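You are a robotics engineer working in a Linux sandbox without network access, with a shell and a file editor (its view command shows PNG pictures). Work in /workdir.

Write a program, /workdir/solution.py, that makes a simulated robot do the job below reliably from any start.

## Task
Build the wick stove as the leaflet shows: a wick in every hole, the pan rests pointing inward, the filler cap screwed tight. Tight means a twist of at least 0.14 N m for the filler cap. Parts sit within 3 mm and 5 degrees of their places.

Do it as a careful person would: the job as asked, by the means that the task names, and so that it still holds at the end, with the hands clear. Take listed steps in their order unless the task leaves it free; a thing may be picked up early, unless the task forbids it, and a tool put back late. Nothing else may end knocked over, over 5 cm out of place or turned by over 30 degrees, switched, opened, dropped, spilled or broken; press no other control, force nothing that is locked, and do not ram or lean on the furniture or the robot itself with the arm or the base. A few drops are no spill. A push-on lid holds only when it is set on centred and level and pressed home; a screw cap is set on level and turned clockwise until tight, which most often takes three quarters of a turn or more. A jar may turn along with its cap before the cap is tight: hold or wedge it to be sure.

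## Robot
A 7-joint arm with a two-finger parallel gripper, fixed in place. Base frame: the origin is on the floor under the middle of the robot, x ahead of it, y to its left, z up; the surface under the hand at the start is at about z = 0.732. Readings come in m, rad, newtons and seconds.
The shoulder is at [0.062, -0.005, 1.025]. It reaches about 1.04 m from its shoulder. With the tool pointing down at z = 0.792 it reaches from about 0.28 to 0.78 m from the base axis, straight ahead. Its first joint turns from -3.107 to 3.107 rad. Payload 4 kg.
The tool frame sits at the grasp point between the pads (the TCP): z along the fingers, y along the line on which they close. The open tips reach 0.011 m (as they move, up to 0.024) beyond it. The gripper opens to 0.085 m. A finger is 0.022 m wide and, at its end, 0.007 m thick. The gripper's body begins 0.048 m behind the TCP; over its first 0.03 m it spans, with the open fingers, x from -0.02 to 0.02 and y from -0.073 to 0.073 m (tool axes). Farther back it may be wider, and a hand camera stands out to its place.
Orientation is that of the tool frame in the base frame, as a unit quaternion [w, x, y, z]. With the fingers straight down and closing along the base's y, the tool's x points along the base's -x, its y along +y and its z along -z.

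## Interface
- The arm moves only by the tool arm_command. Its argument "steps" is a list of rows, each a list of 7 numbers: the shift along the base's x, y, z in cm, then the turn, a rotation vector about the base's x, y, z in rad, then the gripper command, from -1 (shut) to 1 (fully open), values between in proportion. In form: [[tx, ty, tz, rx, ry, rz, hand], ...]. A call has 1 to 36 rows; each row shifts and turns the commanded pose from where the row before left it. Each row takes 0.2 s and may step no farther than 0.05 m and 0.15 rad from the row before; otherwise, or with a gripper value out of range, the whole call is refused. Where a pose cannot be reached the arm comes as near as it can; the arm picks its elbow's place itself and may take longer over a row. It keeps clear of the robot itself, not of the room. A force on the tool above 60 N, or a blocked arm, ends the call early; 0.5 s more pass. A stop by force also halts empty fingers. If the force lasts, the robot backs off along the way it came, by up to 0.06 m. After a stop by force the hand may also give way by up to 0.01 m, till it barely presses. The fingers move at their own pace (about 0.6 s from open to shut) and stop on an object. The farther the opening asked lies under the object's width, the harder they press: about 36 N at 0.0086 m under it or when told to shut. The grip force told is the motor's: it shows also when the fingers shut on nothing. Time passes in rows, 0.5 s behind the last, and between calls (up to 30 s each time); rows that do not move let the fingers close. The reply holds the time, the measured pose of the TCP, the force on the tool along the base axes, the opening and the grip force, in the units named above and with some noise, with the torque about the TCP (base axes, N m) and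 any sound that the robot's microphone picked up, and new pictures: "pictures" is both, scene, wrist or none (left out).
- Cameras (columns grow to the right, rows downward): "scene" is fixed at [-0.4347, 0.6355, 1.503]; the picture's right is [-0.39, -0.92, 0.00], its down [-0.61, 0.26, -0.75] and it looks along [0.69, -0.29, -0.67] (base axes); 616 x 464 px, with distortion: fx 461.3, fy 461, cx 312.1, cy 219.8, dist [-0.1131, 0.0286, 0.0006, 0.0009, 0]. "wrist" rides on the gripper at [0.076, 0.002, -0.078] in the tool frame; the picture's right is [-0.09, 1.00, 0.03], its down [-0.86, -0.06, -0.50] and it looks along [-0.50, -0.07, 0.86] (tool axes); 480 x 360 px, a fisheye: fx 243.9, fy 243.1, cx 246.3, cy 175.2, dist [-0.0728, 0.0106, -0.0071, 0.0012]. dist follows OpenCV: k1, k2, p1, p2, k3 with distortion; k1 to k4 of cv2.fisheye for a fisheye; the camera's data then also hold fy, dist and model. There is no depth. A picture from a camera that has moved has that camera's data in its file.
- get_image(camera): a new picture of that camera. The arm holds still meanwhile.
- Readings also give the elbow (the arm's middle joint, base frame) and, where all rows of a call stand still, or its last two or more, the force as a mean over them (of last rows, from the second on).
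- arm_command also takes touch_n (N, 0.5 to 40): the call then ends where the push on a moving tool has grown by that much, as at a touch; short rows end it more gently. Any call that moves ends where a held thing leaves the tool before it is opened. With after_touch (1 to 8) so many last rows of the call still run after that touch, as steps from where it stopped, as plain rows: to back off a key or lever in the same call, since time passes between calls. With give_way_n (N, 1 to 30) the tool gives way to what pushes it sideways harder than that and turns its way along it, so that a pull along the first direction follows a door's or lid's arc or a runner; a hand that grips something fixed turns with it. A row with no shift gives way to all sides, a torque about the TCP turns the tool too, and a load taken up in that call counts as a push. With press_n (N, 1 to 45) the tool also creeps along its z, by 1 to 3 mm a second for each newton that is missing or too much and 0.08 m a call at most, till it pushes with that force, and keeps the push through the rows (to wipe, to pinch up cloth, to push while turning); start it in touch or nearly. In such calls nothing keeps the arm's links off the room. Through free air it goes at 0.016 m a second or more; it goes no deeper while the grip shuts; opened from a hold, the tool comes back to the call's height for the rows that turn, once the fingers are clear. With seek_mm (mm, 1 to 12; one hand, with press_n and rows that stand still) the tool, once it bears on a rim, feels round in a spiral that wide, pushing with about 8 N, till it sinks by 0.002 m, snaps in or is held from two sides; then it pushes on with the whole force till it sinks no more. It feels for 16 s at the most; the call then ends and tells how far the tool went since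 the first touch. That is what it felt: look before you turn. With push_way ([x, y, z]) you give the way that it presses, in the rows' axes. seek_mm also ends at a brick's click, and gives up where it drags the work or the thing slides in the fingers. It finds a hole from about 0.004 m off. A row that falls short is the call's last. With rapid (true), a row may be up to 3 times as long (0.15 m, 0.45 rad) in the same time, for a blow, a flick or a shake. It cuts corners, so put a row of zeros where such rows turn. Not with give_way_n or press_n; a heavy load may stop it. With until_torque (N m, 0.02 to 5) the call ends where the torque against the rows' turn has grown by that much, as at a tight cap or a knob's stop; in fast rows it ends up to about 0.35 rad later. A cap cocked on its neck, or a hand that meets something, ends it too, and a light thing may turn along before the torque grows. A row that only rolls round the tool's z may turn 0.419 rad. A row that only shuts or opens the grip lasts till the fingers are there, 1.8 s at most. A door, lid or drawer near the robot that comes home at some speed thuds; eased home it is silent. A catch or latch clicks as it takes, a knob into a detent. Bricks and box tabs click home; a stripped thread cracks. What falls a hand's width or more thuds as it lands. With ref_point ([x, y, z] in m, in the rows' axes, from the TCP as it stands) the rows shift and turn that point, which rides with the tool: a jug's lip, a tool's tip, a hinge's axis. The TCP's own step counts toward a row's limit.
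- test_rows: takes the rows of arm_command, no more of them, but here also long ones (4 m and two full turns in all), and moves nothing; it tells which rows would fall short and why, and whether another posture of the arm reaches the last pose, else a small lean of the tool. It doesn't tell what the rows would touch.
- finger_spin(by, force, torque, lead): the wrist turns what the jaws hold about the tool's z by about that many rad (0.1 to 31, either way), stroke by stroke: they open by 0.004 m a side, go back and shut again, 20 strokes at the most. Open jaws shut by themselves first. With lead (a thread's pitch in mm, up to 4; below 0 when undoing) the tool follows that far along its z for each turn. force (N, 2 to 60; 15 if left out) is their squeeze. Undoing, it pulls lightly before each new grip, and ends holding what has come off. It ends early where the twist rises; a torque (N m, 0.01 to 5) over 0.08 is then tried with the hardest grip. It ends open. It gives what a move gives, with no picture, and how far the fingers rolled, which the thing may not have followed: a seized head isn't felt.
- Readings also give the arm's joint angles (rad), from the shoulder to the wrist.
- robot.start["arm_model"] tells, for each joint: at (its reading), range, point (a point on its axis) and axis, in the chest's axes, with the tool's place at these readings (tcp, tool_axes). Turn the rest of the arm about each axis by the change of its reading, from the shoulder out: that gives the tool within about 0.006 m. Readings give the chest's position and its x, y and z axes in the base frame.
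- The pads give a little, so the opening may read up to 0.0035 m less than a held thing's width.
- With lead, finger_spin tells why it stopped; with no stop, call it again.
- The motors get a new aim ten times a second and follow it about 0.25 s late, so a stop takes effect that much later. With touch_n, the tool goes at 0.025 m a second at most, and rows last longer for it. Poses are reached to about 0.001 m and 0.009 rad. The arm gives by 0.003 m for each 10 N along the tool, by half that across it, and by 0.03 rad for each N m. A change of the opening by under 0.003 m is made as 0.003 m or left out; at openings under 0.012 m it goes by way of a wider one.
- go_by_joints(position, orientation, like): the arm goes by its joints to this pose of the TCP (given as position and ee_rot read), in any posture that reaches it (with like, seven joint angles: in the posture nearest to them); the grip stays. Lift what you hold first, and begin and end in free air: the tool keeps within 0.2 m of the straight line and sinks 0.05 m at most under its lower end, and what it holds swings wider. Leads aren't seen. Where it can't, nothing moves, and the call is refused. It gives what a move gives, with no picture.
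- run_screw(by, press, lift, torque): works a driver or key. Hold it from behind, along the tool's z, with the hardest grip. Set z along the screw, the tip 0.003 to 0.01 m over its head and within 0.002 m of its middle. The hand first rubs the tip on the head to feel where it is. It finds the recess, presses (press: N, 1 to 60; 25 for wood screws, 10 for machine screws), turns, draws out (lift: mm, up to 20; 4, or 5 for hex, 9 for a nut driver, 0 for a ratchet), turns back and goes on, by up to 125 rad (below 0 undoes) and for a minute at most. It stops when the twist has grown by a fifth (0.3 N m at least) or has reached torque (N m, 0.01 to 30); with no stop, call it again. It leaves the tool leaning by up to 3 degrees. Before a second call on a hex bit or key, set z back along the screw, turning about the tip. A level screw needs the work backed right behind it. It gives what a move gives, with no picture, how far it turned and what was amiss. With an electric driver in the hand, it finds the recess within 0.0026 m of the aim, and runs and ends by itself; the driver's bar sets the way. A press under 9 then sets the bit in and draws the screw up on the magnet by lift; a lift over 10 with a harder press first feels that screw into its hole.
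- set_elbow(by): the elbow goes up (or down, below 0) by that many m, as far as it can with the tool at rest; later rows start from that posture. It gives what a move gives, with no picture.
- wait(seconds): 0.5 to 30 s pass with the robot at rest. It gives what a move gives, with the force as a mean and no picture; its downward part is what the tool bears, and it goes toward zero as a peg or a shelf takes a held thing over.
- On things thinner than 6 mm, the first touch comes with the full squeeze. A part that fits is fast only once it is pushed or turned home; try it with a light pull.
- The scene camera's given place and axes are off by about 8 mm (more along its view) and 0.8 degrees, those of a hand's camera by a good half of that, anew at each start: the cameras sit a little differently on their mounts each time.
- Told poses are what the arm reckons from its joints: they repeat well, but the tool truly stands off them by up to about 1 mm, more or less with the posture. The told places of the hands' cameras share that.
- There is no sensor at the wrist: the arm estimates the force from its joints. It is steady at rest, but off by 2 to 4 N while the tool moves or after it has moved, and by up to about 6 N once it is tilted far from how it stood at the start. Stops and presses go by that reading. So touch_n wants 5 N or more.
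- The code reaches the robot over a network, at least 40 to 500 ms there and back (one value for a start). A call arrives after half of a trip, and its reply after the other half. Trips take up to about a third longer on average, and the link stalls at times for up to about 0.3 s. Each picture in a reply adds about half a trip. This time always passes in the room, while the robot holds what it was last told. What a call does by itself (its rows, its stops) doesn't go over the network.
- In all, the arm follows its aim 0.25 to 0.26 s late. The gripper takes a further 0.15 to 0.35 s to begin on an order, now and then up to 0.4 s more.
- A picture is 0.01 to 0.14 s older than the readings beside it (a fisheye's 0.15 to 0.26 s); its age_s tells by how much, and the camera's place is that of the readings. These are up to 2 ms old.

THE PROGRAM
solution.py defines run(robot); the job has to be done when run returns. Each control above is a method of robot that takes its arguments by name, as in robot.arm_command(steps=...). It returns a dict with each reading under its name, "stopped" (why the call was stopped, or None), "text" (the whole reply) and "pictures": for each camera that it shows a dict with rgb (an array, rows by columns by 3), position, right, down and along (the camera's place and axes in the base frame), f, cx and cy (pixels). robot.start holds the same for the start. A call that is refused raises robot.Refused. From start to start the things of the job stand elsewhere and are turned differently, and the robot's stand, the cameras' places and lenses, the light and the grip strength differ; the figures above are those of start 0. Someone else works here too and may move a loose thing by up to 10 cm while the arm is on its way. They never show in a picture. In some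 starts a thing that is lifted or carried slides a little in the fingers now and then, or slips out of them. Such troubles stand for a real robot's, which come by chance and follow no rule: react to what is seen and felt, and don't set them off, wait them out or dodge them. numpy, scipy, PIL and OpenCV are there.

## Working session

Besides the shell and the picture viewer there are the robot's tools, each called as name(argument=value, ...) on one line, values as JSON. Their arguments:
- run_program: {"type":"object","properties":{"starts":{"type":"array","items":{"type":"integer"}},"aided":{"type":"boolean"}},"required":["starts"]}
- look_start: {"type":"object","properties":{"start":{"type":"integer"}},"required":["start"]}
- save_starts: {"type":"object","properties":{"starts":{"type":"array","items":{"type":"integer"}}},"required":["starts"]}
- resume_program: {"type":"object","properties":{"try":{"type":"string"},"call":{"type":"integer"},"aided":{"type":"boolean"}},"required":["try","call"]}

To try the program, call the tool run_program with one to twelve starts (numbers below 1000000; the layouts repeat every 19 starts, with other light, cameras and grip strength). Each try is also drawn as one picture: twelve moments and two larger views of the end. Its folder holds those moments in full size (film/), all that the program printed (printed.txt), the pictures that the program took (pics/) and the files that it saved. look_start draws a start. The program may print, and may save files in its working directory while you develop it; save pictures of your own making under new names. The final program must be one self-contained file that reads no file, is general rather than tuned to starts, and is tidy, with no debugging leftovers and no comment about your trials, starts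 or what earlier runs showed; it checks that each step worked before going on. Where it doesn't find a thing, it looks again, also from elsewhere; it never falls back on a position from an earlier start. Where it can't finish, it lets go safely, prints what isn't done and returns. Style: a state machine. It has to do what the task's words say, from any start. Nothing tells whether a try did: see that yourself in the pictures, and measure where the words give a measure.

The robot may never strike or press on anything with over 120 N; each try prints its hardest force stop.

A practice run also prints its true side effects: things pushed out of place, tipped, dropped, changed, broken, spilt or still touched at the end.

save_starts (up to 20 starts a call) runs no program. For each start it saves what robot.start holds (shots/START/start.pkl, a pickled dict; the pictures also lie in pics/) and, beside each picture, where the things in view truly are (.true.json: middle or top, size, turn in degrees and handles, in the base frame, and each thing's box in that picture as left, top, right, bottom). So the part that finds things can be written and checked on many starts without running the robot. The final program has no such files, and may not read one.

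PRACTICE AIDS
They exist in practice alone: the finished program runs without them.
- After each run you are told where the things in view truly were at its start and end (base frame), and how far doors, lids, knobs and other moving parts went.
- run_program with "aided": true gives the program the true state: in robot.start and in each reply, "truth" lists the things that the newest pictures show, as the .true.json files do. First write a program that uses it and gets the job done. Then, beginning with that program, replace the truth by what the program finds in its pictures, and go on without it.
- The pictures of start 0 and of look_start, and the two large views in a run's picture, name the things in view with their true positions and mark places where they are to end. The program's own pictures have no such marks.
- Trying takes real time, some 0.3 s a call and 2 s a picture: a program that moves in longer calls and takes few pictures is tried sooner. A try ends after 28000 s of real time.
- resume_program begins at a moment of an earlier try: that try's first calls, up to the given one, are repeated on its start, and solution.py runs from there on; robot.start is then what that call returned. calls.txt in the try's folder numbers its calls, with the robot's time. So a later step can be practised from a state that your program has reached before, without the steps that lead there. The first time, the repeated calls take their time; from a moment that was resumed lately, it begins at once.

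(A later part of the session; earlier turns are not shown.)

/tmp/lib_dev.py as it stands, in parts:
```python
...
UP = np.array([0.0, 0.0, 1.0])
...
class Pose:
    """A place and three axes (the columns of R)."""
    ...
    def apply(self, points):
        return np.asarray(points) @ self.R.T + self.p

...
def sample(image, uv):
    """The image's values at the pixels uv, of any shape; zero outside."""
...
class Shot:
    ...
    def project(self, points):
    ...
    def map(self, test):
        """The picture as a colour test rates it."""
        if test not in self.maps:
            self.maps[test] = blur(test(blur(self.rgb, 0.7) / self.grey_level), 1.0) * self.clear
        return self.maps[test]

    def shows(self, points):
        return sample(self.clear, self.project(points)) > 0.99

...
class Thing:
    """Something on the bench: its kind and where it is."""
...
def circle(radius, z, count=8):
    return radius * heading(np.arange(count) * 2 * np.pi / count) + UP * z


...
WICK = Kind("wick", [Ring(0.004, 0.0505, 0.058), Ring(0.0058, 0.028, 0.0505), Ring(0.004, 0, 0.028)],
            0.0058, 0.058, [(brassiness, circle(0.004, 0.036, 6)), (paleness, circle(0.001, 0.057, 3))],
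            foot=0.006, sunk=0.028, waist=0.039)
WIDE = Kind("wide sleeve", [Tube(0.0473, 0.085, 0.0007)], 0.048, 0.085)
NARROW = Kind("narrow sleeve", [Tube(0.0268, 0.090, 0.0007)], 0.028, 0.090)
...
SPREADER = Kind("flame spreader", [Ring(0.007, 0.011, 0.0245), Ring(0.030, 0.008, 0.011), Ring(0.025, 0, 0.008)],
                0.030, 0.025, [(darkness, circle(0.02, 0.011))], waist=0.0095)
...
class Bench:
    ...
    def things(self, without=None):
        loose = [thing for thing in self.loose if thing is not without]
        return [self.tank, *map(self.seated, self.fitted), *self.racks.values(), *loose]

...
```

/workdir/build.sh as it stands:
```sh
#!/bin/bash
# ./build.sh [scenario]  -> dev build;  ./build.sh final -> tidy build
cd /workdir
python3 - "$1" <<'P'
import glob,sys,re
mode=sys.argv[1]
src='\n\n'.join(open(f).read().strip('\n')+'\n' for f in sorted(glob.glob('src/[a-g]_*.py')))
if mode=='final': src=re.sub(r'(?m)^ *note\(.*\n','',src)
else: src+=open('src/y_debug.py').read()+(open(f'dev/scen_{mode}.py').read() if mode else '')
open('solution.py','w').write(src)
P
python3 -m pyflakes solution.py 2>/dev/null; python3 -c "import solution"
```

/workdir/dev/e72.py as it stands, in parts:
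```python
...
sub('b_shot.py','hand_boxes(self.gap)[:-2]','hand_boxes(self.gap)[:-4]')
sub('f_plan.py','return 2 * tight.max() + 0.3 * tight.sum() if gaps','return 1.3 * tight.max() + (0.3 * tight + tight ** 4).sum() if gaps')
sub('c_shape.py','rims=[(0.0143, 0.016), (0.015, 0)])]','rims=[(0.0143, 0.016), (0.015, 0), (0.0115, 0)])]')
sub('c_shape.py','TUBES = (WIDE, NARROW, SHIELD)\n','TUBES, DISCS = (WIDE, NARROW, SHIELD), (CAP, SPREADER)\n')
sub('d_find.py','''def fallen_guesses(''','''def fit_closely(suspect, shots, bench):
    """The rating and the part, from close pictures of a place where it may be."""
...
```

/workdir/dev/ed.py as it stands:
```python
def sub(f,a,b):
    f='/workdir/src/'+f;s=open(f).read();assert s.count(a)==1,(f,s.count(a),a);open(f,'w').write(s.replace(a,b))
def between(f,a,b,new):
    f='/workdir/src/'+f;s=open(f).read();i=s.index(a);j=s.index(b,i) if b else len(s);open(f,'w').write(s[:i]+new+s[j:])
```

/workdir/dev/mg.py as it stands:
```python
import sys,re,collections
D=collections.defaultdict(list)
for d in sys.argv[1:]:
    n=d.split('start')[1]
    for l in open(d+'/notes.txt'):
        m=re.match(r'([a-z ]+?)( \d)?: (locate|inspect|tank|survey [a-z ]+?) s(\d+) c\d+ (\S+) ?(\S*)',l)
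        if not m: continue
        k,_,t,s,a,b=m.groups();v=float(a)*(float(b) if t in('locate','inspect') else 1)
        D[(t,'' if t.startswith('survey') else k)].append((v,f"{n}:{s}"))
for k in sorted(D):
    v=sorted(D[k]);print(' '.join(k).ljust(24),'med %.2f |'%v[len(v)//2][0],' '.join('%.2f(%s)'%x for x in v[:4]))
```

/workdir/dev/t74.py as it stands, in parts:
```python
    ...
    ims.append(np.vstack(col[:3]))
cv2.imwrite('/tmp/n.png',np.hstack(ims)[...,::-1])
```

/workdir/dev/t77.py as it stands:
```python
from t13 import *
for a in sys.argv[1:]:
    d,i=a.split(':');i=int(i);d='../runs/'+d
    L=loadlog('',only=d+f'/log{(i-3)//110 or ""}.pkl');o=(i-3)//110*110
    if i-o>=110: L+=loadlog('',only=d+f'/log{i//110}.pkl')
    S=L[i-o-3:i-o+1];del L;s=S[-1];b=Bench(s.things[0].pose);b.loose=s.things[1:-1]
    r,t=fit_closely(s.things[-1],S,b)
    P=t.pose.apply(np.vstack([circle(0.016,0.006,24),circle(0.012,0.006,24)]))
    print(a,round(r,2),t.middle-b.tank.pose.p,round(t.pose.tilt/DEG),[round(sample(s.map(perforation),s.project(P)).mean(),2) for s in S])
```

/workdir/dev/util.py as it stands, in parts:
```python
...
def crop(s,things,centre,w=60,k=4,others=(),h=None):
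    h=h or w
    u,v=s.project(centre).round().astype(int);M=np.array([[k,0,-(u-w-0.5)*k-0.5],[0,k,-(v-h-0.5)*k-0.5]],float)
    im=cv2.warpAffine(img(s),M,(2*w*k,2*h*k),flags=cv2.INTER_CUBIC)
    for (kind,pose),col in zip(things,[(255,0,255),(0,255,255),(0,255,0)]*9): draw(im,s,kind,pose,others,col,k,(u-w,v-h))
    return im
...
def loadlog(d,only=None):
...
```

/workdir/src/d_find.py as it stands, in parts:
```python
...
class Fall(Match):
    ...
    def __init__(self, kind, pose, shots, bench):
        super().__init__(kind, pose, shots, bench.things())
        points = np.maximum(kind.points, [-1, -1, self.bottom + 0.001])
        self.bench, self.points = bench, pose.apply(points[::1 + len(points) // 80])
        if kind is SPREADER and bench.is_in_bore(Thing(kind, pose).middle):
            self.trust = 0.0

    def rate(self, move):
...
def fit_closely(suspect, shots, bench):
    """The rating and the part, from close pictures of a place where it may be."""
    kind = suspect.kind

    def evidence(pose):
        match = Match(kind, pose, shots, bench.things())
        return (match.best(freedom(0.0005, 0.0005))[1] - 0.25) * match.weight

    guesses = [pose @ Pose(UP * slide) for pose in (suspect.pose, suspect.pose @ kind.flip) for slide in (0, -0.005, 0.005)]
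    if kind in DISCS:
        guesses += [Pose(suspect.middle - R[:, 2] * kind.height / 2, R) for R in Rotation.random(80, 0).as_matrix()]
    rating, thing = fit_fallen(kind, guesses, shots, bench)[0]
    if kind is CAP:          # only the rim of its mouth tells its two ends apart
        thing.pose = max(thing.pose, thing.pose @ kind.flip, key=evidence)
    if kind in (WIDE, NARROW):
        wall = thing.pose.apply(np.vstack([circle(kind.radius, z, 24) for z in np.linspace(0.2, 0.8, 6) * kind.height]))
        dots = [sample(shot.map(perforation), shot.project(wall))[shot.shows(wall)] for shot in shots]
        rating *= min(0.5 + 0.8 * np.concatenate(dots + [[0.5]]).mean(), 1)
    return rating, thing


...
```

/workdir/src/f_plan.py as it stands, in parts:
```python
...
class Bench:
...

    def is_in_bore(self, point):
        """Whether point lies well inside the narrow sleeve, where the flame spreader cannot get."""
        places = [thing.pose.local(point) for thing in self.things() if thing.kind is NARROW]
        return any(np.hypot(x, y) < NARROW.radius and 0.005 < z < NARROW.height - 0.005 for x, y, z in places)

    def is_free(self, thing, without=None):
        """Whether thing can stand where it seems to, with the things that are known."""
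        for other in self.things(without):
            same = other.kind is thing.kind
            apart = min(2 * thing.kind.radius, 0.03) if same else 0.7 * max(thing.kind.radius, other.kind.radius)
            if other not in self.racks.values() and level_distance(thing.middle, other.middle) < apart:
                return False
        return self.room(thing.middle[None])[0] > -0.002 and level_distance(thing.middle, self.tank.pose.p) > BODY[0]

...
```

```bash
cd /workdir/dev; cat > /tmp/e.py <<'E'
from ed import *
sub('d_find.py','''        if kind is SPREADER and bench.is_in_bore(Thing(kind, pose).middle):
            self.trust = 0.0
''','')
between('f_plan.py','    def is_in_bore','    def is_free(','')
between('d_find.py','    if kind in (WIDE, NARROW):\n        wall','    return rating, thing','''    elif kind is SPREADER:   # the open top of the narrow sleeve has the same outline
        rating *= min(1.25 - dotted(0.014, [0.006]), 1)
    elif kind in (WIDE, NARROW):
        rating *= min(0.5 + 0.8 * dotted(kind.radius, np.linspace(0.2, 0.8, 6) * kind.height), 1)
''')
sub('d_find.py','''    guesses = [pose @ Pose(UP * slide) for''','''    def dotted(radius, heights):
        spots = thing.pose.apply(np.vstack([circle(radius, z, 24) for z in heights]))
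        values = [sample(shot.map(perforation), shot.project(spots))[shot.shows(spots)] for shot in shots]
        return np.concatenate(values + [[0.5]]).mean()

    guesses = [pose @ Pose(UP * slide) for''')
E
python3 -c "import sys;sys.path.insert(0,'.');exec(open('/tmp/e.py').read())"
OMP_NUM_THREADS=1 timeout 550 python3 t77.py 029_start5:162 029_start7:134 034_start6:258 034_start6:281 034_start6:299 029_start1:174 016_start0:95 017_start5:195; cd ..; ./build.sh; cat dev/sl.py 2>/dev/null || cat sl.py
```

```text
029_start5:162 0.33 [0.0006 0.0001 0.1495] 179 [0.53, 0.54, 0.58, 0.55]
029_start7:134 0.33 [-0.0003  0.0001  0.1496] 180 [0.65, 0.65, 0.55, 0.54]
034_start6:258 0.35 [-0.     -0.0002  0.1544] 175 [0.69, 0.58, 0.44, 0.5]
034_start6:281 0.46 [-0.1167  0.1033  0.012 ] 0 [0.14, 0.05, 0.06, 0.19]
034_start6:299 0.45 [-0.1302  0.0859  0.012 ] 0 [0.08, 0.04, 0.05, 0.14]
029_start1:174 0.62 [-0.2538 -0.005   0.012 ] 0 [0.09, 0.1, 0.15, 0.12]
016_start0:95 0.53 [-0.086  -0.2235  0.0125] 3 [0.05, 0.03, 0.08, 0.06]
017_start5:195 0.33 [0.0004 0.0007 0.1492] 178 [0.57, 0.53, 0.56, 0.55]
import sys,re
for d in sys.argv[1:]:
    print('==',d[5:],end=' ');n={};out=[]
    for l in open(d+'/notes.txt'):
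        l=l.strip();m=re.search(r': track s\d+.* err (\S+) (\S+) (\S+) tilt (\S+)/(\S+)',l)
        if ': touch' in l: n[l.split(':')[0]]=n.get(l.split(':')[0],0)+1
        l=re.sub(r'stopped in row \d+: |; the commanded pose.*one|the arm was stopped: |the part ','',l)
        if m:
            e=[float(x) for x in m.groups()]
            if (max(map(abs,e[:3]))>3.5 or abs(e[3]-e[4])>3.5) and not (out and ': track' in out[-1]): out.append(l)
        elif ': search' in l: out.append(' '.join(l.split(':')[1].split()[:6]+(l.split('err')[-1].split()[:5] if 'err' in l else [])))
        elif ': examine' in l or ': stage' in l or ': nudge' in l: out.append(l.split(':')[1])
        elif ': plan' in l and out and out[-1].startswith((' exam',' stage')) and '|' not in out[-1]: out[-1]+=' |'+l.split(':')[1]
        elif l.startswith('>>') or 'slid' in l: out.append(l[:400])
        elif 'tight' in l: print('cap',l.split()[-2],end=' ')
        elif l.startswith('cpu'): print(l,end=' ')
    print({k:v for k,v in n.items() if v>1})
    for l in out[:int(__import__('os').environ.get('N',40))]: print(' ',l)
```

run_program(starts=[300,301,302,303,304,305,306,307,308,309,310,311])

```text
start 300: the program ran to its end; ended at 1096 s after 575 calls; force stops 0; side effects: none; picture: runs/035_start300/film.png
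truly, at the start (base frame, m): stove tank middle [0.363, 0.471, 0.776], turned -48.0 degrees; stove wick middle [0.018, 0.504, 0.771], turned 111.0 degrees; stove wick middle [0.05, 0.479, 0.771], turned 169.0 degrees; stove wick middle [0.082, 0.455, 0.771], turned 62.0 degrees; stove wick middle [0.113, 0.431, 0.771], turned -57.0 degrees; stove wick middle [0.045, 0.539, 0.771], turned -115.0 degrees; stove wick middle [0.077, 0.514, 0.771], turned 75.0 degrees; stove wick middle [0.108, 0.49, 0.771], turned -4.0 degrees; stove wick middle [0.14, 0.466, 0.771], turned 100.0 degrees; wide flame sleeve middle [0.643, 0.332, 0.779], turned -69.0 degrees; narrow flame sleeve middle [0.041, 0.73, 0.781], turned -81.0 degrees; wind shield middle [0.491, 0.181, 0.784], turned 125.0 degrees; flame spreader middle [-0.01, 0.633, 0.749], turned 13.0 degrees; pan rest middle [0.332, 0.745, 0.813], turned 175.0 degrees; pan rest middle [0.327, 0.69, 0.813], turned 175.0 degrees; pan rest middle [0.322, 0.635, 0.813], turned 175.0 degrees
truly, at the end (base frame, m): stove tank middle [0.363, 0.471, 0.776], turned -48.0 degrees; stove wick middle [0.327, 0.474, 0.807], turned -118.0 degrees; stove wick middle [0.339, 0.498, 0.807], turned -19.0 degrees; stove wick middle [0.386, 0.444, 0.807], turned 8.0 degrees; wide flame sleeve middle [0.362, 0.471, 0.839], turned -43.0 degrees; narrow flame sleeve middle [0.362, 0.471, 0.851], turned -114.0 degrees; wind shield middle [0.363, 0.471, 0.836], turned 167.0 degrees; flame spreader middle [0.362, 0.47, 0.901], turned -21.0 degrees; pan rest middle [0.293, 0.494, 0.86], turned 161.0 degrees; pan rest middle [0.417, 0.519, 0.859], turned 42.0 degrees; pan rest middle [0.377, 0.401, 0.859], turned -78.0 degrees; filler cap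 middle [0.292, 0.408, 0.799], turned -51.0 degrees; leaflet middle [0.622, 0.614, 0.869], turned -33.0 degrees; small palm oil bottle middle [0.622, 0.147, 0.794], turned -69.0 degrees; slotted block middle [0.303, 0.69, 0.752], turned -95.0 degrees
The stove is built.

start 301: the program ran to its end; ended at 847 s after 468 calls; force stops 0; side effects: none; picture: runs/035_start301/film.png
truly, at the start (base frame, m): stove tank middle [0.5, 0.35, 0.771], turned -37.0 degrees; stove wick middle [0.148, 0.507, 0.766], turned 149.0 degrees; stove wick middle [0.168, 0.473, 0.766], turned 138.0 degrees; stove wick middle [0.189, 0.438, 0.766], turned 112.0 degrees; stove wick middle [0.209, 0.404, 0.766], turned 163.0 degrees; stove wick middle [0.186, 0.53, 0.766], turned -178.0 degrees; stove wick middle [0.206, 0.495, 0.766], turned -66.0 degrees; stove wick middle [0.227, 0.461, 0.766], turned 19.0 degrees; stove wick middle [0.247, 0.427, 0.766], turned 21.0 degrees; wide flame sleeve middle [0.732, 0.186, 0.774], turned 16.0 degrees; narrow flame sleeve middle [0.267, 0.615, 0.776], turned -39.0 degrees; wind shield middle [0.38, 0.593, 0.779], turned -147.0 degrees; flame spreader middle [0.318, 0.315, 0.744], turned -53.0 degrees; pan rest middle [0.481, 0.116, 0.808], turned -94.0 degrees; pan rest middle [0.536, 0.112, 0.808], turned -94.0 degrees; pan rest middle [0.591, 0.108, 0.808], turned -94.0 degrees
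truly, at the end (base frame, m): stove tank middle [0.501, 0.35, 0.771], turned -36.0 degrees; stove wick middle [0.537, 0.356, 0.802], turned 117.0 degrees; stove wick middle [0.465, 0.345, 0.802], turned -155.0 degrees; stove wick middle [0.472, 0.372, 0.802], turned -119.0 degrees; wide flame sleeve middle [0.5, 0.351, 0.834], turned 46.0 degrees; narrow flame sleeve middle [0.501, 0.35, 0.846], turned -16.0 degrees; wind shield middle [0.502, 0.35, 0.831], turned -169.0 degrees; flame spreader middle [0.501, 0.35, 0.896], turned -59.0 degrees; pan rest middle [0.427, 0.359, 0.855], turned 174.0 degrees; pan rest middle [0.53, 0.284, 0.854], turned -66.0 degrees; pan rest middle [0.544, 0.409, 0.854], turned 54.0 degrees; filler cap middle [0.445, 0.274, 0.793], turned 51.0 degrees; leaflet middle [0.683, 0.559, 0.864], turned -48.0 degrees
The stove is built.

start 302: the program ran to its end; ended at 1263 s after 709 calls; force stops 0; side effects: none; picture: runs/035_start302/film.png
truly, at the start (base frame, m): stove tank middle [0.47, 0.5, 0.766], turned -44.0 degrees; stove wick middle [0.151, 0.602, 0.761], turned -70.0 degrees; stove wick middle [0.183, 0.579, 0.761], turned 167.0 degrees; stove wick middle [0.216, 0.557, 0.761], turned -69.0 degrees; stove wick middle [0.249, 0.534, 0.761], turned -13.0 degrees; stove wick middle [0.176, 0.638, 0.761], turned -62.0 degrees; stove wick middle [0.208, 0.616, 0.761], turned 163.0 degrees; stove wick middle [0.241, 0.593, 0.761], turned 105.0 degrees; stove wick middle [0.274, 0.57, 0.761], turned 63.0 degrees; wide flame sleeve middle [0.418, 0.702, 0.768], turned 146.0 degrees; narrow flame sleeve middle [0.285, 0.814, 0.771], turned 47.0 degrees; wind shield middle [0.751, 0.343, 0.773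], turned 139.0 degrees; flame spreader middle [0.318, 0.435, 0.738], turned -46.0 degrees; pan rest middle [0.566, 0.258, 0.803], turned -116.0 degrees; pan rest middle [0.615, 0.233, 0.803], turned -116.0 degrees; pan rest middle [0.664, 0.209, 0.803], turned -116.0 degrees
truly, at the end (base frame, m): stove tank middle [0.472, 0.501, 0.766], turned -44.0 degrees; stove wick middle [0.497, 0.475, 0.797], turned 93.0 degrees; stove wick middle [0.472, 0.465, 0.797], turned 172.0 degrees; stove wick middle [0.447, 0.475, 0.797], turned -72.0 degrees; stove wick middle [0.436, 0.5, 0.797], turned -54.0 degrees; wide flame sleeve middle [0.473, 0.5, 0.828], turned 116.0 degrees; narrow flame sleeve middle [0.472, 0.501, 0.841], turned 18.0 degrees; wind shield middle [0.472, 0.5, 0.825], turned 140.0 degrees; flame spreader middle [0.472, 0.501, 0.89], turned 179.0 degrees; pan rest middle [0.402, 0.518, 0.849], turned 166.0 degrees; pan rest middle [0.524, 0.554, 0.849], turned 46.0 degrees; pan rest middle [0.492, 0.429, 0.849], turned -74.0 degrees; filler cap middle [0.406, 0.433, 0.788], turned -15.0 degrees; slotted block middle [0.605, 0.212, 0.742], turned -26.0 degrees; leaflet middle [0.639, 0.724, 0.858], turned -46.0 degrees; small palm oil bottle middle [0.751, 0.188, 0.784], turned -4.0 degrees
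wick 8, pick: the part is not in the fingers
flame spreader, pick: the part is not in the fingers
pan rest 2, seat: the part has slid in the fingers
The stove is built.

start 303: the program ran to its end; ended at 1221 s after 612 calls; force stops 0; side effects: none; picture: runs/035_start303/film.png
truly, at the start (base frame, m): stove tank middle [0.421, 0.434, 0.763], turned -155.0 degrees; stove wick middle [0.145, 0.543, 0.758], turned -91.0 degrees; stove wick middle [0.164, 0.507, 0.758], turned -135.0 degrees; stove wick middle [0.182, 0.472, 0.758], turned 25.0 degrees; stove wick middle [0.201, 0.437, 0.758], turned -69.0 degrees; stove wick middle [0.184, 0.563, 0.758], turned 109.0 degrees; stove wick middle [0.203, 0.528, 0.758], turned -50.0 degrees; stove wick middle [0.221, 0.492, 0.758], turned -34.0 degrees; stove wick middle [0.24, 0.457, 0.758], turned 154.0 degrees; wide flame sleeve middle [0.255, 0.748, 0.766], turned 14.0 degrees; narrow flame sleeve middle [0.356, 0.622, 0.768], turned -41.0 degrees; wind shield middle [0.607, 0.212, 0.771], turned -155.0 degrees; flame spreader middle [0.2, 0.323, 0.736], turned 24.0 degrees; pan rest middle [0.38, 0.182, 0.8], turned -128.0 degrees; pan rest middle [0.423, 0.148, 0.8], turned -127.0 degrees; pan rest middle [0.467, 0.114, 0.8], turned -128.0 degrees
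truly, at the end (base frame, m): stove tank middle [0.421, 0.434, 0.763], turned -155.0 degrees; stove wick middle [0.434, 0.468, 0.794], turned 14.0 degrees; stove wick middle [0.436, 0.401, 0.794], turned -115.0 degrees; stove wick middle [0.389, 0.42, 0.794], turned 149.0 degrees; wide flame sleeve middle [0.422, 0.434, 0.826], turned -50.0 degrees; narrow flame sleeve middle [0.422, 0.435, 0.838], turned -46.0 degrees; wind shield middle [0.421, 0.435, 0.823], turned -130.0 degrees; flame spreader middle [0.421, 0.434, 0.888], turned 11.0 degrees; pan rest middle [0.348, 0.441, 0.847], turned 175.0 degrees; pan rest middle [0.452, 0.367, 0.847], turned -65.0 degrees; pan rest middle [0.463, 0.493, 0.846], turned 55.0 degrees; filler cap middle [0.381, 0.521, 0.785], turned 67.0 degrees; wick block middle [0.192, 0.5, 0.74], turned -62.0 degrees; leaflet middle [0.639, 0.59, 0.856], turned -54.0 degrees; slotted block middle [0.409, 0.129, 0.739], turned -38.0 degrees
wide sleeve, pick: the part is not in the fingers
flame spreader, carry: the arm was stopped: stopped in row 5: the held thing left the tool; the commanded pose is now the measured one
The stove is built.

start 304: the program ran to its end; ended at 1020 s after 507 calls; force stops 0; side effects: none; picture: runs/035_start304/film.png
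truly, at the start (base frame, m): stove tank middle [0.403, 0.424, 0.772], turned 34.0 degrees; stove wick middle [0.112, 0.547, 0.767], turned 123.0 degrees; stove wick middle [0.136, 0.515, 0.767], turned -160.0 degrees; stove wick middle [0.16, 0.483, 0.767], turned -74.0 degrees; stove wick middle [0.184, 0.451, 0.767], turned 55.0 degrees; stove wick middle [0.147, 0.574, 0.767], turned 4.0 degrees; stove wick middle [0.171, 0.542, 0.767], turned 49.0 degrees; stove wick middle [0.195, 0.509, 0.767], turned 85.0 degrees; stove wick middle [0.219, 0.477, 0.767], turned -166.0 degrees; wide flame sleeve middle [0.702, 0.289, 0.775], turned -83.0 degrees; narrow flame sleeve middle [-0.032, 0.568, 0.777], turned 83.0 degrees; wind shield middle [0.25, 0.662, 0.78], turned 131.0 degrees; flame spreader middle [0.318, 0.2, 0.745], turned -34.0 degrees; pan rest middle [0.527, 0.282, 0.809], turned -176.0 degrees; pan rest middle [0.53, 0.227, 0.809], turned -176.0 degrees; pan rest middle [0.534, 0.172, 0.809], turned -176.0 degrees
truly, at the end (base frame, m): stove tank middle [0.403, 0.425, 0.772], turned 35.0 degrees; stove wick middle [0.368, 0.431, 0.803], turned 98.0 degrees; stove wick middle [0.424, 0.396, 0.803], turned 89.0 degrees; stove wick middle [0.396, 0.39, 0.803], turned -81.0 degrees; stove wick middle [0.383, 0.455, 0.803], turned 1.0 degrees; wide flame sleeve middle [0.404, 0.424, 0.835], turned -94.0 degrees; narrow flame sleeve middle [0.403, 0.426, 0.847], turned 27.0 degrees; wind shield middle [0.403, 0.426, 0.832], turned 106.0 degrees; flame spreader middle [0.403, 0.426, 0.897], turned -30.0 degrees; pan rest middle [0.475, 0.43, 0.855], turned 5.0 degrees; pan rest middle [0.361, 0.486, 0.856], turned 125.0 degrees; pan rest middle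 [0.372, 0.36, 0.855], turned -115.0 degrees; filler cap middle [0.457, 0.347, 0.795], turned -97.0 degrees; slotted block middle [0.507, 0.224, 0.748], turned -86.0 degrees; wick block middle [0.166, 0.513, 0.749], turned -53.0 degrees
The stove is built.

start 305: the program ran to its end; ended at 997 s after 525 calls; force stops 0; side effects: none; picture: runs/035_start305/film.png
truly, at the start (base frame, m): stove tank middle [0.477, 0.443, 0.777], turned 36.0 degrees; stove wick middle [0.062, 0.591, 0.772], turned -31.0 degrees; stove wick middle [0.098, 0.572, 0.772], turned -29.0 degrees; stove wick middle [0.133, 0.554, 0.772], turned -128.0 degrees; stove wick middle [0.168, 0.535, 0.772], turned -44.0 degrees; stove wick middle [0.083, 0.63, 0.772], turned -53.0 degrees; stove wick middle [0.118, 0.611, 0.772], turned -60.0 degrees; stove wick middle [0.154, 0.593, 0.772], turned 60.0 degrees; stove wick middle [0.189, 0.574, 0.772], turned -7.0 degrees; wide flame sleeve middle [0.701, 0.371, 0.779], turned -163.0 degrees; narrow flame sleeve middle [0.185, 0.718, 0.782], turned -151.0 degrees; wind shield middle [0.365, 0.708, 0.784], turned 70.0 degrees; flame spreader middle [0.235, 0.386, 0.749], turned -122.0 degrees; pan rest middle [0.582, 0.268, 0.814], turned -178.0 degrees; pan rest middle [0.583, 0.213, 0.814], turned -178.0 degrees; pan rest middle [0.585, 0.158, 0.814], turned -178.0 degrees
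truly, at the end (base frame, m): stove tank middle [0.477, 0.444, 0.777], turned 36.0 degrees; stove wick middle [0.456, 0.474, 0.808], turned -101.0 degrees; stove wick middle [0.499, 0.415, 0.808], turned 142.0 degrees; stove wick middle [0.472, 0.409, 0.808], turned -149.0 degrees; wide flame sleeve middle [0.478, 0.444, 0.839], turned 157.0 degrees; narrow flame sleeve middle [0.478, 0.444, 0.852], turned -175.0 degrees; wind shield middle [0.477, 0.444, 0.836], turned 37.0 degrees; flame spreader middle [0.478, 0.445, 0.901], turned -131.0 degrees; pan rest middle [0.433, 0.504, 0.86], turned 126.0 degrees; pan rest middle [0.549, 0.452, 0.86], turned 6.0 degrees; pan rest middle [0.449, 0.378, 0.86], turned -114.0 degrees; filler cap middle [0.533, 0.368, 0.799], turned 114.0 degrees; slotted block middle [0.559, 0.21, 0.753], turned -88.0 degrees; small palm oil bottle middle [0.609, 0.083, 0.795], turned -70.0 degrees; small palm oil bottle middle [0.742, 0.21, 0.795], turned 15.0 degrees; small palm oil bottle middle [0.694, 0.129, 0.795], turned -17.0 degrees
wind shield, locate: the part is not where it was
pan rest 1, seat: the part has slid in the fingers
The stove is built.

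start 306: the program ran to its end; ended at 991 s after 552 calls; force stops 0; side effects: none; picture: runs/035_start306/film.png
truly, at the start (base frame, m): stove tank middle [0.507, 0.511, 0.77], turned -42.0 degrees; stove wick middle [0.135, 0.649, 0.765], turned -63.0 degrees; stove wick middle [0.165, 0.622, 0.765], turned -33.0 degrees; stove wick middle [0.194, 0.595, 0.765], turned -74.0 degrees; stove wick middle [0.224, 0.568, 0.765], turned 57.0 degrees; stove wick middle [0.165, 0.681, 0.765], turned -89.0 degrees; stove wick middle [0.194, 0.655, 0.765], turned -113.0 degrees; stove wick middle [0.224, 0.628, 0.765], turned -104.0 degrees; stove wick middle [0.254, 0.601, 0.765], turned 133.0 degrees; wide flame sleeve middle [0.313, 0.695, 0.773], turned 153.0 degrees; narrow flame sleeve middle [0.425, 0.725, 0.775], turned 64.0 degrees; wind shield middle [0.708, 0.373, 0.778], turned 34.0 degrees; flame spreader middle [0.373, 0.344, 0.743], turned 54.0 degrees; pan rest middle [0.553, 0.26, 0.807], turned -129.0 degrees; pan rest middle [0.596, 0.225, 0.807], turned -129.0 degrees; pan rest middle [0.639, 0.19, 0.807], turned -129.0 degrees
truly, at the end (base frame, m): stove tank middle [0.509, 0.51, 0.77], turned -42.0 degrees; stove wick middle [0.473, 0.508, 0.801], turned -87.0 degrees; stove wick middle [0.483, 0.535, 0.801], turned 151.0 degrees; stove wick middle [0.536, 0.486, 0.801], turned 61.0 degrees; wide flame sleeve middle [0.51, 0.51, 0.833], turned -20.0 degrees; narrow flame sleeve middle [0.509, 0.511, 0.845], turned 50.0 degrees; wind shield middle [0.508, 0.51, 0.83], turned 5.0 degrees; flame spreader middle [0.509, 0.512, 0.895], turned 49.0 degrees; pan rest middle [0.531, 0.442, 0.853], turned -72.0 degrees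; pan rest middle [0.558, 0.564, 0.853], turned 48.0 degrees; pan rest middle [0.437, 0.526, 0.854], turned 167.0 degrees; filler cap middle [0.445, 0.44, 0.792], turned -146.0 degrees; slotted block middle [0.581, 0.207, 0.746], turned -39.0 degrees; leaflet middle [0.742, 0.688, 0.863], turned -45.0 degrees; small palm oil bottle middle [0.79, 0.203, 0.788], turned -10.0 degrees; small palm oil bottle middle [0.848, 0.266, 0.788], turned 25.0 degrees
filler cap, locate: the part is not where it was
The stove is built.

start 307: the program ran to its end; ended at 1059 s after 588 calls; force stops 0; side effects: none; picture: runs/035_start307/film.png
truly, at the start (base frame, m): stove tank middle [0.421, 0.529, 0.773], turned -62.0 degrees; stove wick middle [0.109, 0.576, 0.768], turned 78.0 degrees; stove wick middle [0.135, 0.546, 0.768], turned -3.0 degrees; stove wick middle [0.162, 0.516, 0.768], turned -109.0 degrees; stove wick middle [0.188, 0.486, 0.768], turned 76.0 degrees; stove wick middle [0.142, 0.605, 0.768], turned 118.0 degrees; stove wick middle [0.169, 0.575, 0.768], turned -88.0 degrees; stove wick middle [0.195, 0.545, 0.768], turned -51.0 degrees; stove wick middle [0.221, 0.515, 0.768], turned -149.0 degrees; wide flame sleeve middle [0.607, 0.388, 0.776], turned -89.0 degrees; narrow flame sleeve middle [0.344, 0.759, 0.778], turned -13.0 degrees; wind shield middle [0.109, 0.731, 0.781], turned -34.0 degrees; flame spreader middle [0.275, 0.668, 0.746], turned -168.0 degrees; pan rest middle [0.518, 0.298, 0.81], turned -148.0 degrees; pan rest middle [0.548, 0.251, 0.81], turned -148.0 degrees; pan rest middle [0.577, 0.204, 0.81], turned -148.0 degrees
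truly, at the end (base frame, m): stove tank middle [0.422, 0.529, 0.773], turned -62.0 degrees; stove wick middle [0.388, 0.54, 0.804], turned 116.0 degrees; stove wick middle [0.404, 0.562, 0.804], turned 162.0 degrees; stove wick middle [0.438, 0.497, 0.804], turned 118.0 degrees; wide flame sleeve middle [0.422, 0.529, 0.836], turned -77.0 degrees; narrow flame sleeve middle [0.421, 0.53, 0.848], turned -29.0 degrees; wind shield middle [0.422, 0.53, 0.833], turned -125.0 degrees; flame spreader middle [0.421, 0.53, 0.898], turned 175.0 degrees; pan rest middle [0.419, 0.456, 0.856], turned -92.0 degrees; pan rest middle [0.361, 0.568, 0.856], turned 147.0 degrees; pan rest middle [0.486, 0.563, 0.856], turned 28.0 degrees; filler cap middle [0.337, 0.485, 0.795], turned 138.0 degrees; slotted block middle [0.528, 0.239, 0.749], turned -58.0 degrees; wick block middle [0.165, 0.545, 0.75], turned -49.0 degrees; leaflet middle [0.594, 0.758, 0.866], turned -47.0 degrees; small palm oil bottle middle [0.674, 0.2, 0.791], turned -50.0 degrees
narrow sleeve, seat: the part has swung in the fingers
narrow sleeve, seat: the part has swung in the fingers
The stove is built.

start 308: the program ran to its end; ended at 1381 s after 673 calls; force stops 0; side effects: none; picture: runs/035_start308/film.png
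truly, at the start (base frame, m): stove tank middle [0.477, 0.569, 0.768], turned -52.0 degrees; stove wick middle [0.144, 0.647, 0.763], turned -127.0 degrees; stove wick middle [0.16, 0.61, 0.763], turned 118.0 degrees; stove wick middle [0.176, 0.573, 0.763], turned -134.0 degrees; stove wick middle [0.192, 0.537, 0.763], turned -63.0 degrees; stove wick middle [0.185, 0.664, 0.763], turned 163.0 degrees; stove wick middle [0.201, 0.627, 0.763], turned -154.0 degrees; stove wick middle [0.217, 0.591, 0.763], turned 86.0 degrees; stove wick middle [0.233, 0.554, 0.763], turned 147.0 degrees; wide flame sleeve middle [0.087, 0.743, 0.77], turned 175.0 degrees; narrow flame sleeve middle [0.257, 0.782, 0.773], turned 171.0 degrees; wind shield middle [0.614, 0.399, 0.775], turned -66.0 degrees; flame spreader middle [0.299, 0.379, 0.74], turned 52.0 degrees; pan rest middle [0.512, 0.317, 0.805], turned -118.0 degrees; pan rest middle [0.561, 0.292, 0.805], turned -118.0 degrees; pan rest middle [0.61, 0.266, 0.805], turned -118.0 degrees
truly, at the end (base frame, m): stove tank middle [0.477, 0.569, 0.768], turned -53.0 degrees; stove wick middle [0.499, 0.54, 0.799], turned -172.0 degrees; stove wick middle [0.455, 0.599, 0.799], turned 110.0 degrees; stove wick middle [0.441, 0.574, 0.799], turned -172.0 degrees; wide flame sleeve middle [0.478, 0.57, 0.83], turned 166.0 degrees; narrow flame sleeve middle [0.477, 0.57, 0.843], turned 148.0 degrees; wind shield middle [0.476, 0.57, 0.827], turned 1.0 degrees; flame spreader middle [0.477, 0.569, 0.892], turned 44.0 degrees; pan rest middle [0.536, 0.615, 0.851], turned 37.0 degrees; pan rest middle [0.409, 0.597, 0.851], turned 157.0 degrees; pan rest middle [0.487, 0.498, 0.851], turned -83.0 degrees; filler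 cap middle [0.402, 0.512, 0.79], turned -25.0 degrees; slotted block middle [0.55, 0.271, 0.744], turned -27.0 degrees; leaflet middle [0.649, 0.788, 0.861], turned -40.0 degrees; small palm oil bottle middle [0.675, 0.169, 0.786], turned -31.0 degrees
wick 4, inspect: the part is not to be seen in its place
wick 4, inspect: the part is not to be seen in its place
The stove is built.

start 309: the program ran to its end; ended at 1120 s after 523 calls; force stops 0; side effects: none; picture: runs/035_start309/film.png
truly, at the start (base frame, m): stove tank middle [0.35, 0.485, 0.769], turned -28.0 degrees; stove wick middle [0.018, 0.579, 0.764], turned -45.0 degrees; stove wick middle [0.051, 0.557, 0.764], turned -49.0 degrees; stove wick middle [0.084, 0.535, 0.764], turned -159.0 degrees; stove wick middle [0.118, 0.512, 0.764], turned 128.0 degrees; stove wick middle [0.042, 0.615, 0.764], turned -11.0 degrees; stove wick middle [0.075, 0.593, 0.764], turned -59.0 degrees; stove wick middle [0.109, 0.571, 0.764], turned 107.0 degrees; stove wick middle [0.142, 0.549, 0.764], turned 162.0 degrees; wide flame sleeve middle [0.211, 0.636, 0.771], turned 38.0 degrees; narrow flame sleeve middle [0.157, 0.815, 0.774], turned 153.0 degrees; wind shield middle [0.564, 0.391, 0.776], turned -123.0 degrees; flame spreader middle [0.273, 0.324, 0.741], turned 7.0 degrees; pan rest middle [0.427, 0.266, 0.806], turned -100.0 degrees; pan rest middle [0.481, 0.257, 0.806], turned -100.0 degrees; pan rest middle [0.536, 0.247, 0.806], turned -100.0 degrees
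truly, at the end (base frame, m): stove tank middle [0.35, 0.485, 0.769], turned -29.0 degrees; stove wick middle [0.333, 0.453, 0.8], turned 82.0 degrees; stove wick middle [0.316, 0.475, 0.8], turned 5.0 degrees; stove wick middle [0.367, 0.518, 0.8], turned 93.0 degrees; wide flame sleeve middle [0.351, 0.485, 0.831], turned 25.0 degrees; narrow flame sleeve middle [0.35, 0.486, 0.844], turned 125.0 degrees; wind shield middle [0.351, 0.486, 0.828], turned -106.0 degrees; flame spreader middle [0.35, 0.485, 0.893], turned 17.0 degrees; pan rest middle [0.277, 0.483, 0.852], turned -178.0 degrees; pan rest middle [0.388, 0.422, 0.852], turned -58.0 degrees; pan rest middle [0.385, 0.549, 0.852], turned 62.0 degrees; filler cap middle [0.305, 0.402, 0.791], turned 131.0 degrees; wick block middle [0.08, 0.564, 0.746], turned -34.0 degrees; leaflet middle [0.457, 0.762, 0.861], turned -45.0 degrees
flame spreader, locate: the part is not where it was
The stove is built.

start 310: the program ran to its end; ended at 1118 s after 612 calls; force stops 0; side effects: none; picture: runs/035_start310/film.png
truly, at the start (base frame, m): stove tank middle [0.376, 0.546, 0.77], turned -42.0 degrees; stove wick middle [0.003, 0.621, 0.765], turned 112.0 degrees; stove wick middle [0.029, 0.591, 0.765], turned 105.0 degrees; stove wick middle [0.054, 0.56, 0.765], turned 75.0 degrees; stove wick middle [0.08, 0.529, 0.765], turned -35.0 degrees; stove wick middle [0.037, 0.649, 0.765], turned 62.0 degrees; stove wick middle [0.063, 0.618, 0.765], turned -55.0 degrees; stove wick middle [0.088, 0.588, 0.765], turned -57.0 degrees; stove wick middle [0.114, 0.557, 0.765], turned -38.0 degrees; wide flame sleeve middle [0.291, 0.777, 0.773], turned 17.0 degrees; narrow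 flame sleeve middle [0.057, 0.775, 0.775], turned 27.0 degrees; wind shield middle [0.483, 0.238, 0.778], turned -174.0 degrees; flame spreader middle [0.212, 0.62, 0.743], turned 26.0 degrees; pan rest middle [0.642, 0.416, 0.807], turned -180.0 degrees; pan rest middle [0.642, 0.361, 0.807], turned -180.0 degrees; pan rest middle [0.642, 0.306, 0.807], turned -180.0 degrees
truly, at the end (base frame, m): stove tank middle [0.374, 0.546, 0.77], turned -44.0 degrees; stove wick middle [0.348, 0.571, 0.801], turned 69.0 degrees; stove wick middle [0.399, 0.572, 0.801], turned 121.0 degrees; stove wick middle [0.337, 0.545, 0.801], turned 63.0 degrees; stove wick middle [0.41, 0.547, 0.801], turned -101.0 degrees; wide flame sleeve middle [0.374, 0.545, 0.833], turned 5.0 degrees; narrow flame sleeve middle [0.374, 0.546, 0.845], turned -2.0 degrees; wind shield middle [0.373, 0.546, 0.83], turned -159.0 degrees; flame spreader middle [0.374, 0.546, 0.895], turned -33.0 degrees; pan rest middle [0.393, 0.476, 0.853], turned -74.0 degrees; pan rest middle [0.302, 0.563, 0.854], turned 166.0 degrees; pan rest middle [0.424, 0.597, 0.853], turned 46.0 degrees; filler cap middle [0.308, 0.477, 0.793], turned 119.0 degrees; leaflet middle [0.625, 0.736, 0.863], turned -42.0 degrees; slotted block middle [0.618, 0.358, 0.746], turned -90.0 degrees
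The stove is built.

start 311: the program ran to its end; ended at 915 s after 499 calls; force stops 0; side effects: none; picture: runs/035_start311/film.png
truly, at the start (base frame, m): stove tank middle [0.369, 0.427, 0.764], turned -43.0 degrees; stove wick middle [0.054, 0.547, 0.759], turned -180.0 degrees; stove wick middle [0.084, 0.521, 0.759], turned -138.0 degrees; stove wick middle [0.113, 0.494, 0.759], turned 112.0 degrees; stove wick middle [0.143, 0.467, 0.759], turned 116.0 degrees; stove wick middle [0.084, 0.58, 0.759], turned 166.0 degrees; stove wick middle [0.113, 0.553, 0.759], turned -5.0 degrees; stove wick middle [0.143, 0.526, 0.759], turned -98.0 degrees; stove wick middle [0.172, 0.499, 0.759], turned -171.0 degrees; wide flame sleeve middle [0.262, 0.695, 0.767], turned 97.0 degrees; narrow flame sleeve middle [0.029, 0.662, 0.769], turned 117.0 degrees; wind shield middle [0.444, 0.156, 0.772], turned -72.0 degrees; flame spreader middle [0.263, 0.307, 0.737], turned -162.0 degrees; pan rest middle [0.684, 0.261, 0.801], turned 107.0 degrees; pan rest middle [0.632, 0.245, 0.801], turned 107.0 degrees; pan rest middle [0.579, 0.23, 0.801], turned 107.0 degrees
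truly, at the end (base frame, m): stove tank middle [0.37, 0.428, 0.764], turned -44.0 degrees; stove wick middle [0.334, 0.427, 0.795], turned 167.0 degrees; stove wick middle [0.343, 0.453, 0.795], turned -96.0 degrees; wide flame sleeve middle [0.37, 0.427, 0.827], turned 143.0 degrees; narrow flame sleeve middle [0.37, 0.429, 0.839], turned 88.0 degrees; wind shield middle [0.369, 0.428, 0.824], turned -41.0 degrees; flame spreader middle [0.37, 0.428, 0.889], turned 49.0 degrees; pan rest middle [0.299, 0.445, 0.848], turned 166.0 degrees; pan rest middle [0.391, 0.356, 0.848], turned -74.0 degrees; pan rest middle [0.421, 0.481, 0.848], turned 46.0 degrees; filler cap middle [0.304, 0.359, 0.786], turned -71.0 degrees; leaflet middle [0.619, 0.628, 0.857], turned -42.0 degrees; slotted block middle [0.625, 0.268, 0.74], turned -163.0 degrees
The stove is built.
```

```bash
cd /workdir; python3 dev/sl.py runs/035_start3* 2>&1 | cut -c1-170; python3 dev/mg.py runs/035_start3* | cut -c1-200
```

```text
== 035_start300 cap 18.27 cpu 69 {'pan rest 3': 3, 'pan rest 2': 4, 'pan rest 1': 9}
  wick 5: slid round s43 c223 0.07
  wick 5: slid round s44 c226 0.08
  >> The stove is built. s96 c575
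== 035_start301 cap 18.27 cpu 67 {'pan rest 1': 2}
  >> The stove is built. s88 c468
== 035_start302 cap 18.86 cpu 224 {'wick 5': 6, 'pan rest 2': 7, 'pan rest 3': 6, 'pan rest 1': 5}
  wick 5: slid round s43 c228 0.08
  wick 5: slid round s44 c231 0.13
  >> wick 8, pick: is not in the fingers s61 c334
  search s74 c365 1.38 0.75 0.69
   examine s78 c373 0.35 34.57 | plan s78 c373 2.48 0.00 0.75 12.00
  wide sleeve: slid round s84 c413 0.08
  >> flame spreader, pick: is not in the fingers s92 c463
  search s105 c493 1.46 1.23 0.67
   examine s109 c501 0.58 12.06 | plan s109 c501 1.05 0.00 0.00 14.00
  >> pan rest 2, seat: has slid in the fingers s120 c578
  >> The stove is built. s134 c709
== 035_start303 cap 18.27 cpu 203 {'wick 6': 3, 'pan rest 2': 2}
  wick 6: slid round s47 c252 0.07
  wick 6: slid round s48 c255 0.10
  >> wide sleeve, pick: is not in the fingers s62 c341
  >> flame spreader, carry: the held thing left the tool s84 c431
  search s97 c461 1.43 1.20 0.55
   examine s101 c469 0.57 12.38 | plan s101 c469 0.83 0.00 0.00 14.00
  >> The stove is built. s126 c612
== 035_start304 cap 18.29 cpu 66 {'pan rest 2': 2, 'pan rest 1': 2, 'pan rest 3': 3}
  filler cap: slid round s21 c57 0.07
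  >> The stove is built. s89 c507
== 035_start305 cap 18.27 cpu 140 {'wick 6': 2, 'pan rest 1': 2, 'pan rest 2': 2, 'pan rest 3': 2}
  >> wind shield, locate: is not where it was s71 c364
  search s84 c393 1.50 0.53 0.44
   examine s88 c401 0.53 48.29 | plan s88 c401 3.53 24.00 24.00 3.00
  >> pan rest 1, seat: has slid in the fingers s95 c444
  >> The stove is built. s108 c525
== 035_start306 cap 18.29 cpu 134 {'pan rest 3': 6, 'pan rest 1': 4}
  >> filler cap, locate: is not where it was s20 c45
  search s33 c74 1.76 0.70 0.66
   examine s37 c82 0.61 8.53 | plan s37 c82 1.14 0.00 0.00 30.00
  >> The stove is built. s106 c552
== 035_start307 cap 18.88 cpu 70 {'narrow sleeve': 12, 'pan rest 2': 5, 'pan rest 3': 2}
  wick 5: slid s43 c221 0.03
  narrow sleeve: slid round s63 c344 0.06
  narrow sleeve: slid round s70 c385 0.16
  >> narrow sleeve, seat: has swung in the fingers s70 c385
  narrow sleeve: slid round s71 c390 0.06
  narrow sleeve: slid round s77 c422 0.14
  >> narrow sleeve, seat: has swung in the fingers s77 c422
  >> The stove is built. s103 c588
== 035_start308 cap 18.27 cpu 203 {'wick 4': 3, 'wick 6': 2, 'pan rest 3': 9, 'pan rest 1': 9}
  wick 4: slid round s39 c196 0.07
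  wick 4: slid round s40 c199 0.06
  wick 4: slid round s41 c202 0.07
  >> wick 4, inspect: is not to be seen in its place s45 c217
  >> wick 4, inspect: is not to be seen in its place s47 c223
  search s60 c252 1.59 0.88 0.74
   examine s64 c260 0.44 66.51
   stage s64 c260 13.93 0.15 -0.05 0.01 90.00 | plan s64 c260 3.34 64.00 13.61 12.00
   examine s70 c290 0.34 5.33 | plan s70 c290 3.38 45.00 45.00 12.00
  >> The stove is built. s124 c673
== 035_start309 cap 18.29 cpu 179 {}
  >> flame spreader, locate: is not where it was s66 c347
  search s79 c377 1.31 1.25 0.57
   examine s83 c385 0.55 12.02 | plan s83 c385 0.83 0.00 0.00 14.00
  >> The stove is built. s108 c523
== 035_start310 cap 18.27 cpu 72 {'pan rest 2': 8, 'pan rest 3': 9}
   stage s73 c380 5.16 0.05 0.08 0.05 0.00 | plan s73 c380 1.66 8.00 6.27 5.00
   examine s80 c408 0.43 123.58 | plan s80 c408 0.58 0.00 0.25 5.00
   stage s85 c433 5.52 0.05 -0.08 0.05 0.00 | plan s85 c433 1.40 4.00 1.98 5.00
   examine s92 c481 0.34 123.75 | plan s92 c481 0.66 0.00 0.70 5.00
   stage s99 c555 2.82 -0.03 0.31 0.01 0.00 | plan s99 c555 0.30 0.00 1.76 5.00
   examine s106 c583 0.64 76.67 | plan s106 c583 0.80 12.00 12.07 5.00
  >> The stove is built. s111 c612
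== 035_start311 cap 18.27 cpu 65 {'pan rest 3': 6, 'pan rest 2': 2}
  >> The stove is built. s90 c499
inspect filler cap       med 0.61 | 0.49(309:25) 0.52(304:24) 0.53(310:25) 0.55(309:23)
inspect flame spreader   med 0.55 | 0.50(308:103) 0.52(309:87) 0.52(311:69) 0.54(304:70)
inspect narrow sleeve    med 0.58 | 0.56(302:91) 0.57(306:83) 0.57(307:80) 0.57(309:65)
inspect pan rest         med 0.52 | 0.39(310:92) 0.41(300:82) 0.41(308:119) 0.42(308:114)
inspect wick             med 0.36 | 0.12(308:45) 0.15(308:47) 0.26(303:37) 0.28(303:41)
inspect wide sleeve      med 0.63 | 0.60(305:62) 0.61(310:61) 0.62(303:79) 0.62(304:62)
inspect wind shield      med 0.48 | 0.44(304:74) 0.45(305:92) 0.46(308:107) 0.46(311:73)
locate filler cap        med 0.63 | 0.12(306:20) 0.54(310:20) 0.55(304:20) 0.56(309:20)
locate flame spreader    med 0.60 | 0.09(309:66) 0.55(306:84) 0.57(307:81) 0.57(300:68)
locate narrow sleeve     med 0.55 | 0.47(304:63) 0.48(311:62) 0.49(305:63) 0.53(303:80)
locate pan rest          med 0.71 | 0.57(310:94) 0.62(310:82) 0.66(302:126) 0.66(310:87)
locate wick              med 0.46 | 0.36(302:42) 0.36(300:34) 0.37(309:54) 0.38(302:34)
locate wide sleeve       med 0.60 | 0.54(306:76) 0.55(304:59) 0.56(309:58) 0.57(305:59)
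locate wind shield       med 0.60 | 0.08(305:71) 0.51(305:89) 0.53(307:85) 0.54(304:71)
survey bottle            med 0.44 | 0.36(304:19) 0.37(304:19) 0.38(308:19) 0.38(310:19)
survey filler cap        med 0.48 | 0.37(303:19) 0.40(304:19) 0.43(307:19) 0.43(309:19)
survey flame spreader    med 0.55 | 0.43(311:19) 0.47(308:60) 0.50(304:19) 0.52(305:19)
survey narrow sleeve     med 0.51 | 0.43(304:19) 0.46(305:19) 0.47(309:19) 0.47(311:19)
survey pan rest          med 0.61 | 0.52(308:60) 0.53(308:19) 0.54(308:60) 0.54(311:19)
survey wick              med 0.39 | 0.31(302:19) 0.32(300:19) 0.33(300:19) 0.33(300:19)
survey wide sleeve       med 0.55 | 0.48(303:19) 0.52(306:19) 0.53(304:19) 0.54(303:75)
survey wind shield       med 0.57 | 0.50(308:60) 0.54(306:19) 0.55(302:19) 0.55(304:19)
tank filler cap          med 0.69 | 0.61(303:21) 0.63(305:21) 0.63(306:21) 0.64(300:25)
tank flame spreader      med 0.62 | 0.53(306:85) 0.54(302:111) 0.54(309:85) 0.54(311:67)
tank narrow sleeve       med 0.58 | 0.49(307:72) 0.52(307:71) 0.53(307:78) 0.54(302:89)
tank pan rest            med 0.59 | 0.52(302:124) 0.52(308:119) 0.53(304:84) 0.53(304:89)
tank wick                med 0.65 | 0.48(308:72) 0.56(308:48) 0.57(302:54) 0.58(302:62)
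tank wide sleeve         med 0.61 | 0.57(306:77) 0.57(310:59) 0.58(303:77) 0.59(303:63)
tank wind shield         med 0.56 | 0.48(304:72) 0.49(300:73) 0.50(303:107) 0.51(308:105)
```

```bash
cd /workdir/dev; cat > t78.py <<'E'
from t13 import *
rows=[]
for a in sys.argv[1:]:
    d,ii=a.split(':');L=loadlog('../runs/'+d)
    row=[]
    for i in map(int,ii.split(',')):
        s=L[i]
        if s.held is None: p=s.things[-1].pose
        else: p=s.tool@s.held
        t=Thing(s.kind,p);w=40 if s.kind is WICK else 120
        im=crop(s,[(s.kind,p)],t.middle,w=w,k=120//w,others=s.things if s.held else ());cv2.putText(im,f'{d[-3:]}:{i}',(2,14),0,0.5,(255,255,0),1);row.append(im)
    rows.append(np.hstack(row+[row[0]*0]*(5-len(row))))
cv2.imwrite('/tmp/n.png',np.vstack(rows)[...,::-1])
E
OMP_NUM_THREADS=1 python3 t78.py 035_start300:43,44,45 035_start302:43,44,45,46 035_start303:47,48,49 035_start308:39,40,41,42,43; grep -n "wick 4" ../runs/035_start308/notes.txt | head -20
```

```text
56:wick 4: plan s37 c187 2.59 8.00 8.00 12.00
57:wick 4: locate s38 c189 0.49 0.86
58:wick 4: track s39 c196 
59:wick 4: slid round s39 c196 0.07
60:wick 4: tank s39 c196 0.63 231.82
61:wick 4: track s40 c199 
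62:wick 4: slid round s40 c199 0.06
63:wick 4: tank s40 c199 0.62 111.07
64:wick 4: track s41 c202 
65:wick 4: slid round s41 c202 0.07
66:wick 4: tank s41 c202 0.59 66.96
67:wick 4: track s42 c205 
68:wick 4: tank s42 c205 0.60 102.16
69:wick 4: touch s42 c208 13.42 -0.35 -0.21
70:wick 4: track s43 c209 
71:wick 4: press s43 c210 -6.60
72:wick 4: tank s45 c217 0.60 639.31
73:wick 4: inspect s45 c217 0.19 0.62 -0.78 3.53 -3.18 1.17
74:>> wick 4, inspect: the part is not to be seen in its place s45 c217
75:wick 4: tank s47 c223 0.61 644.35
```

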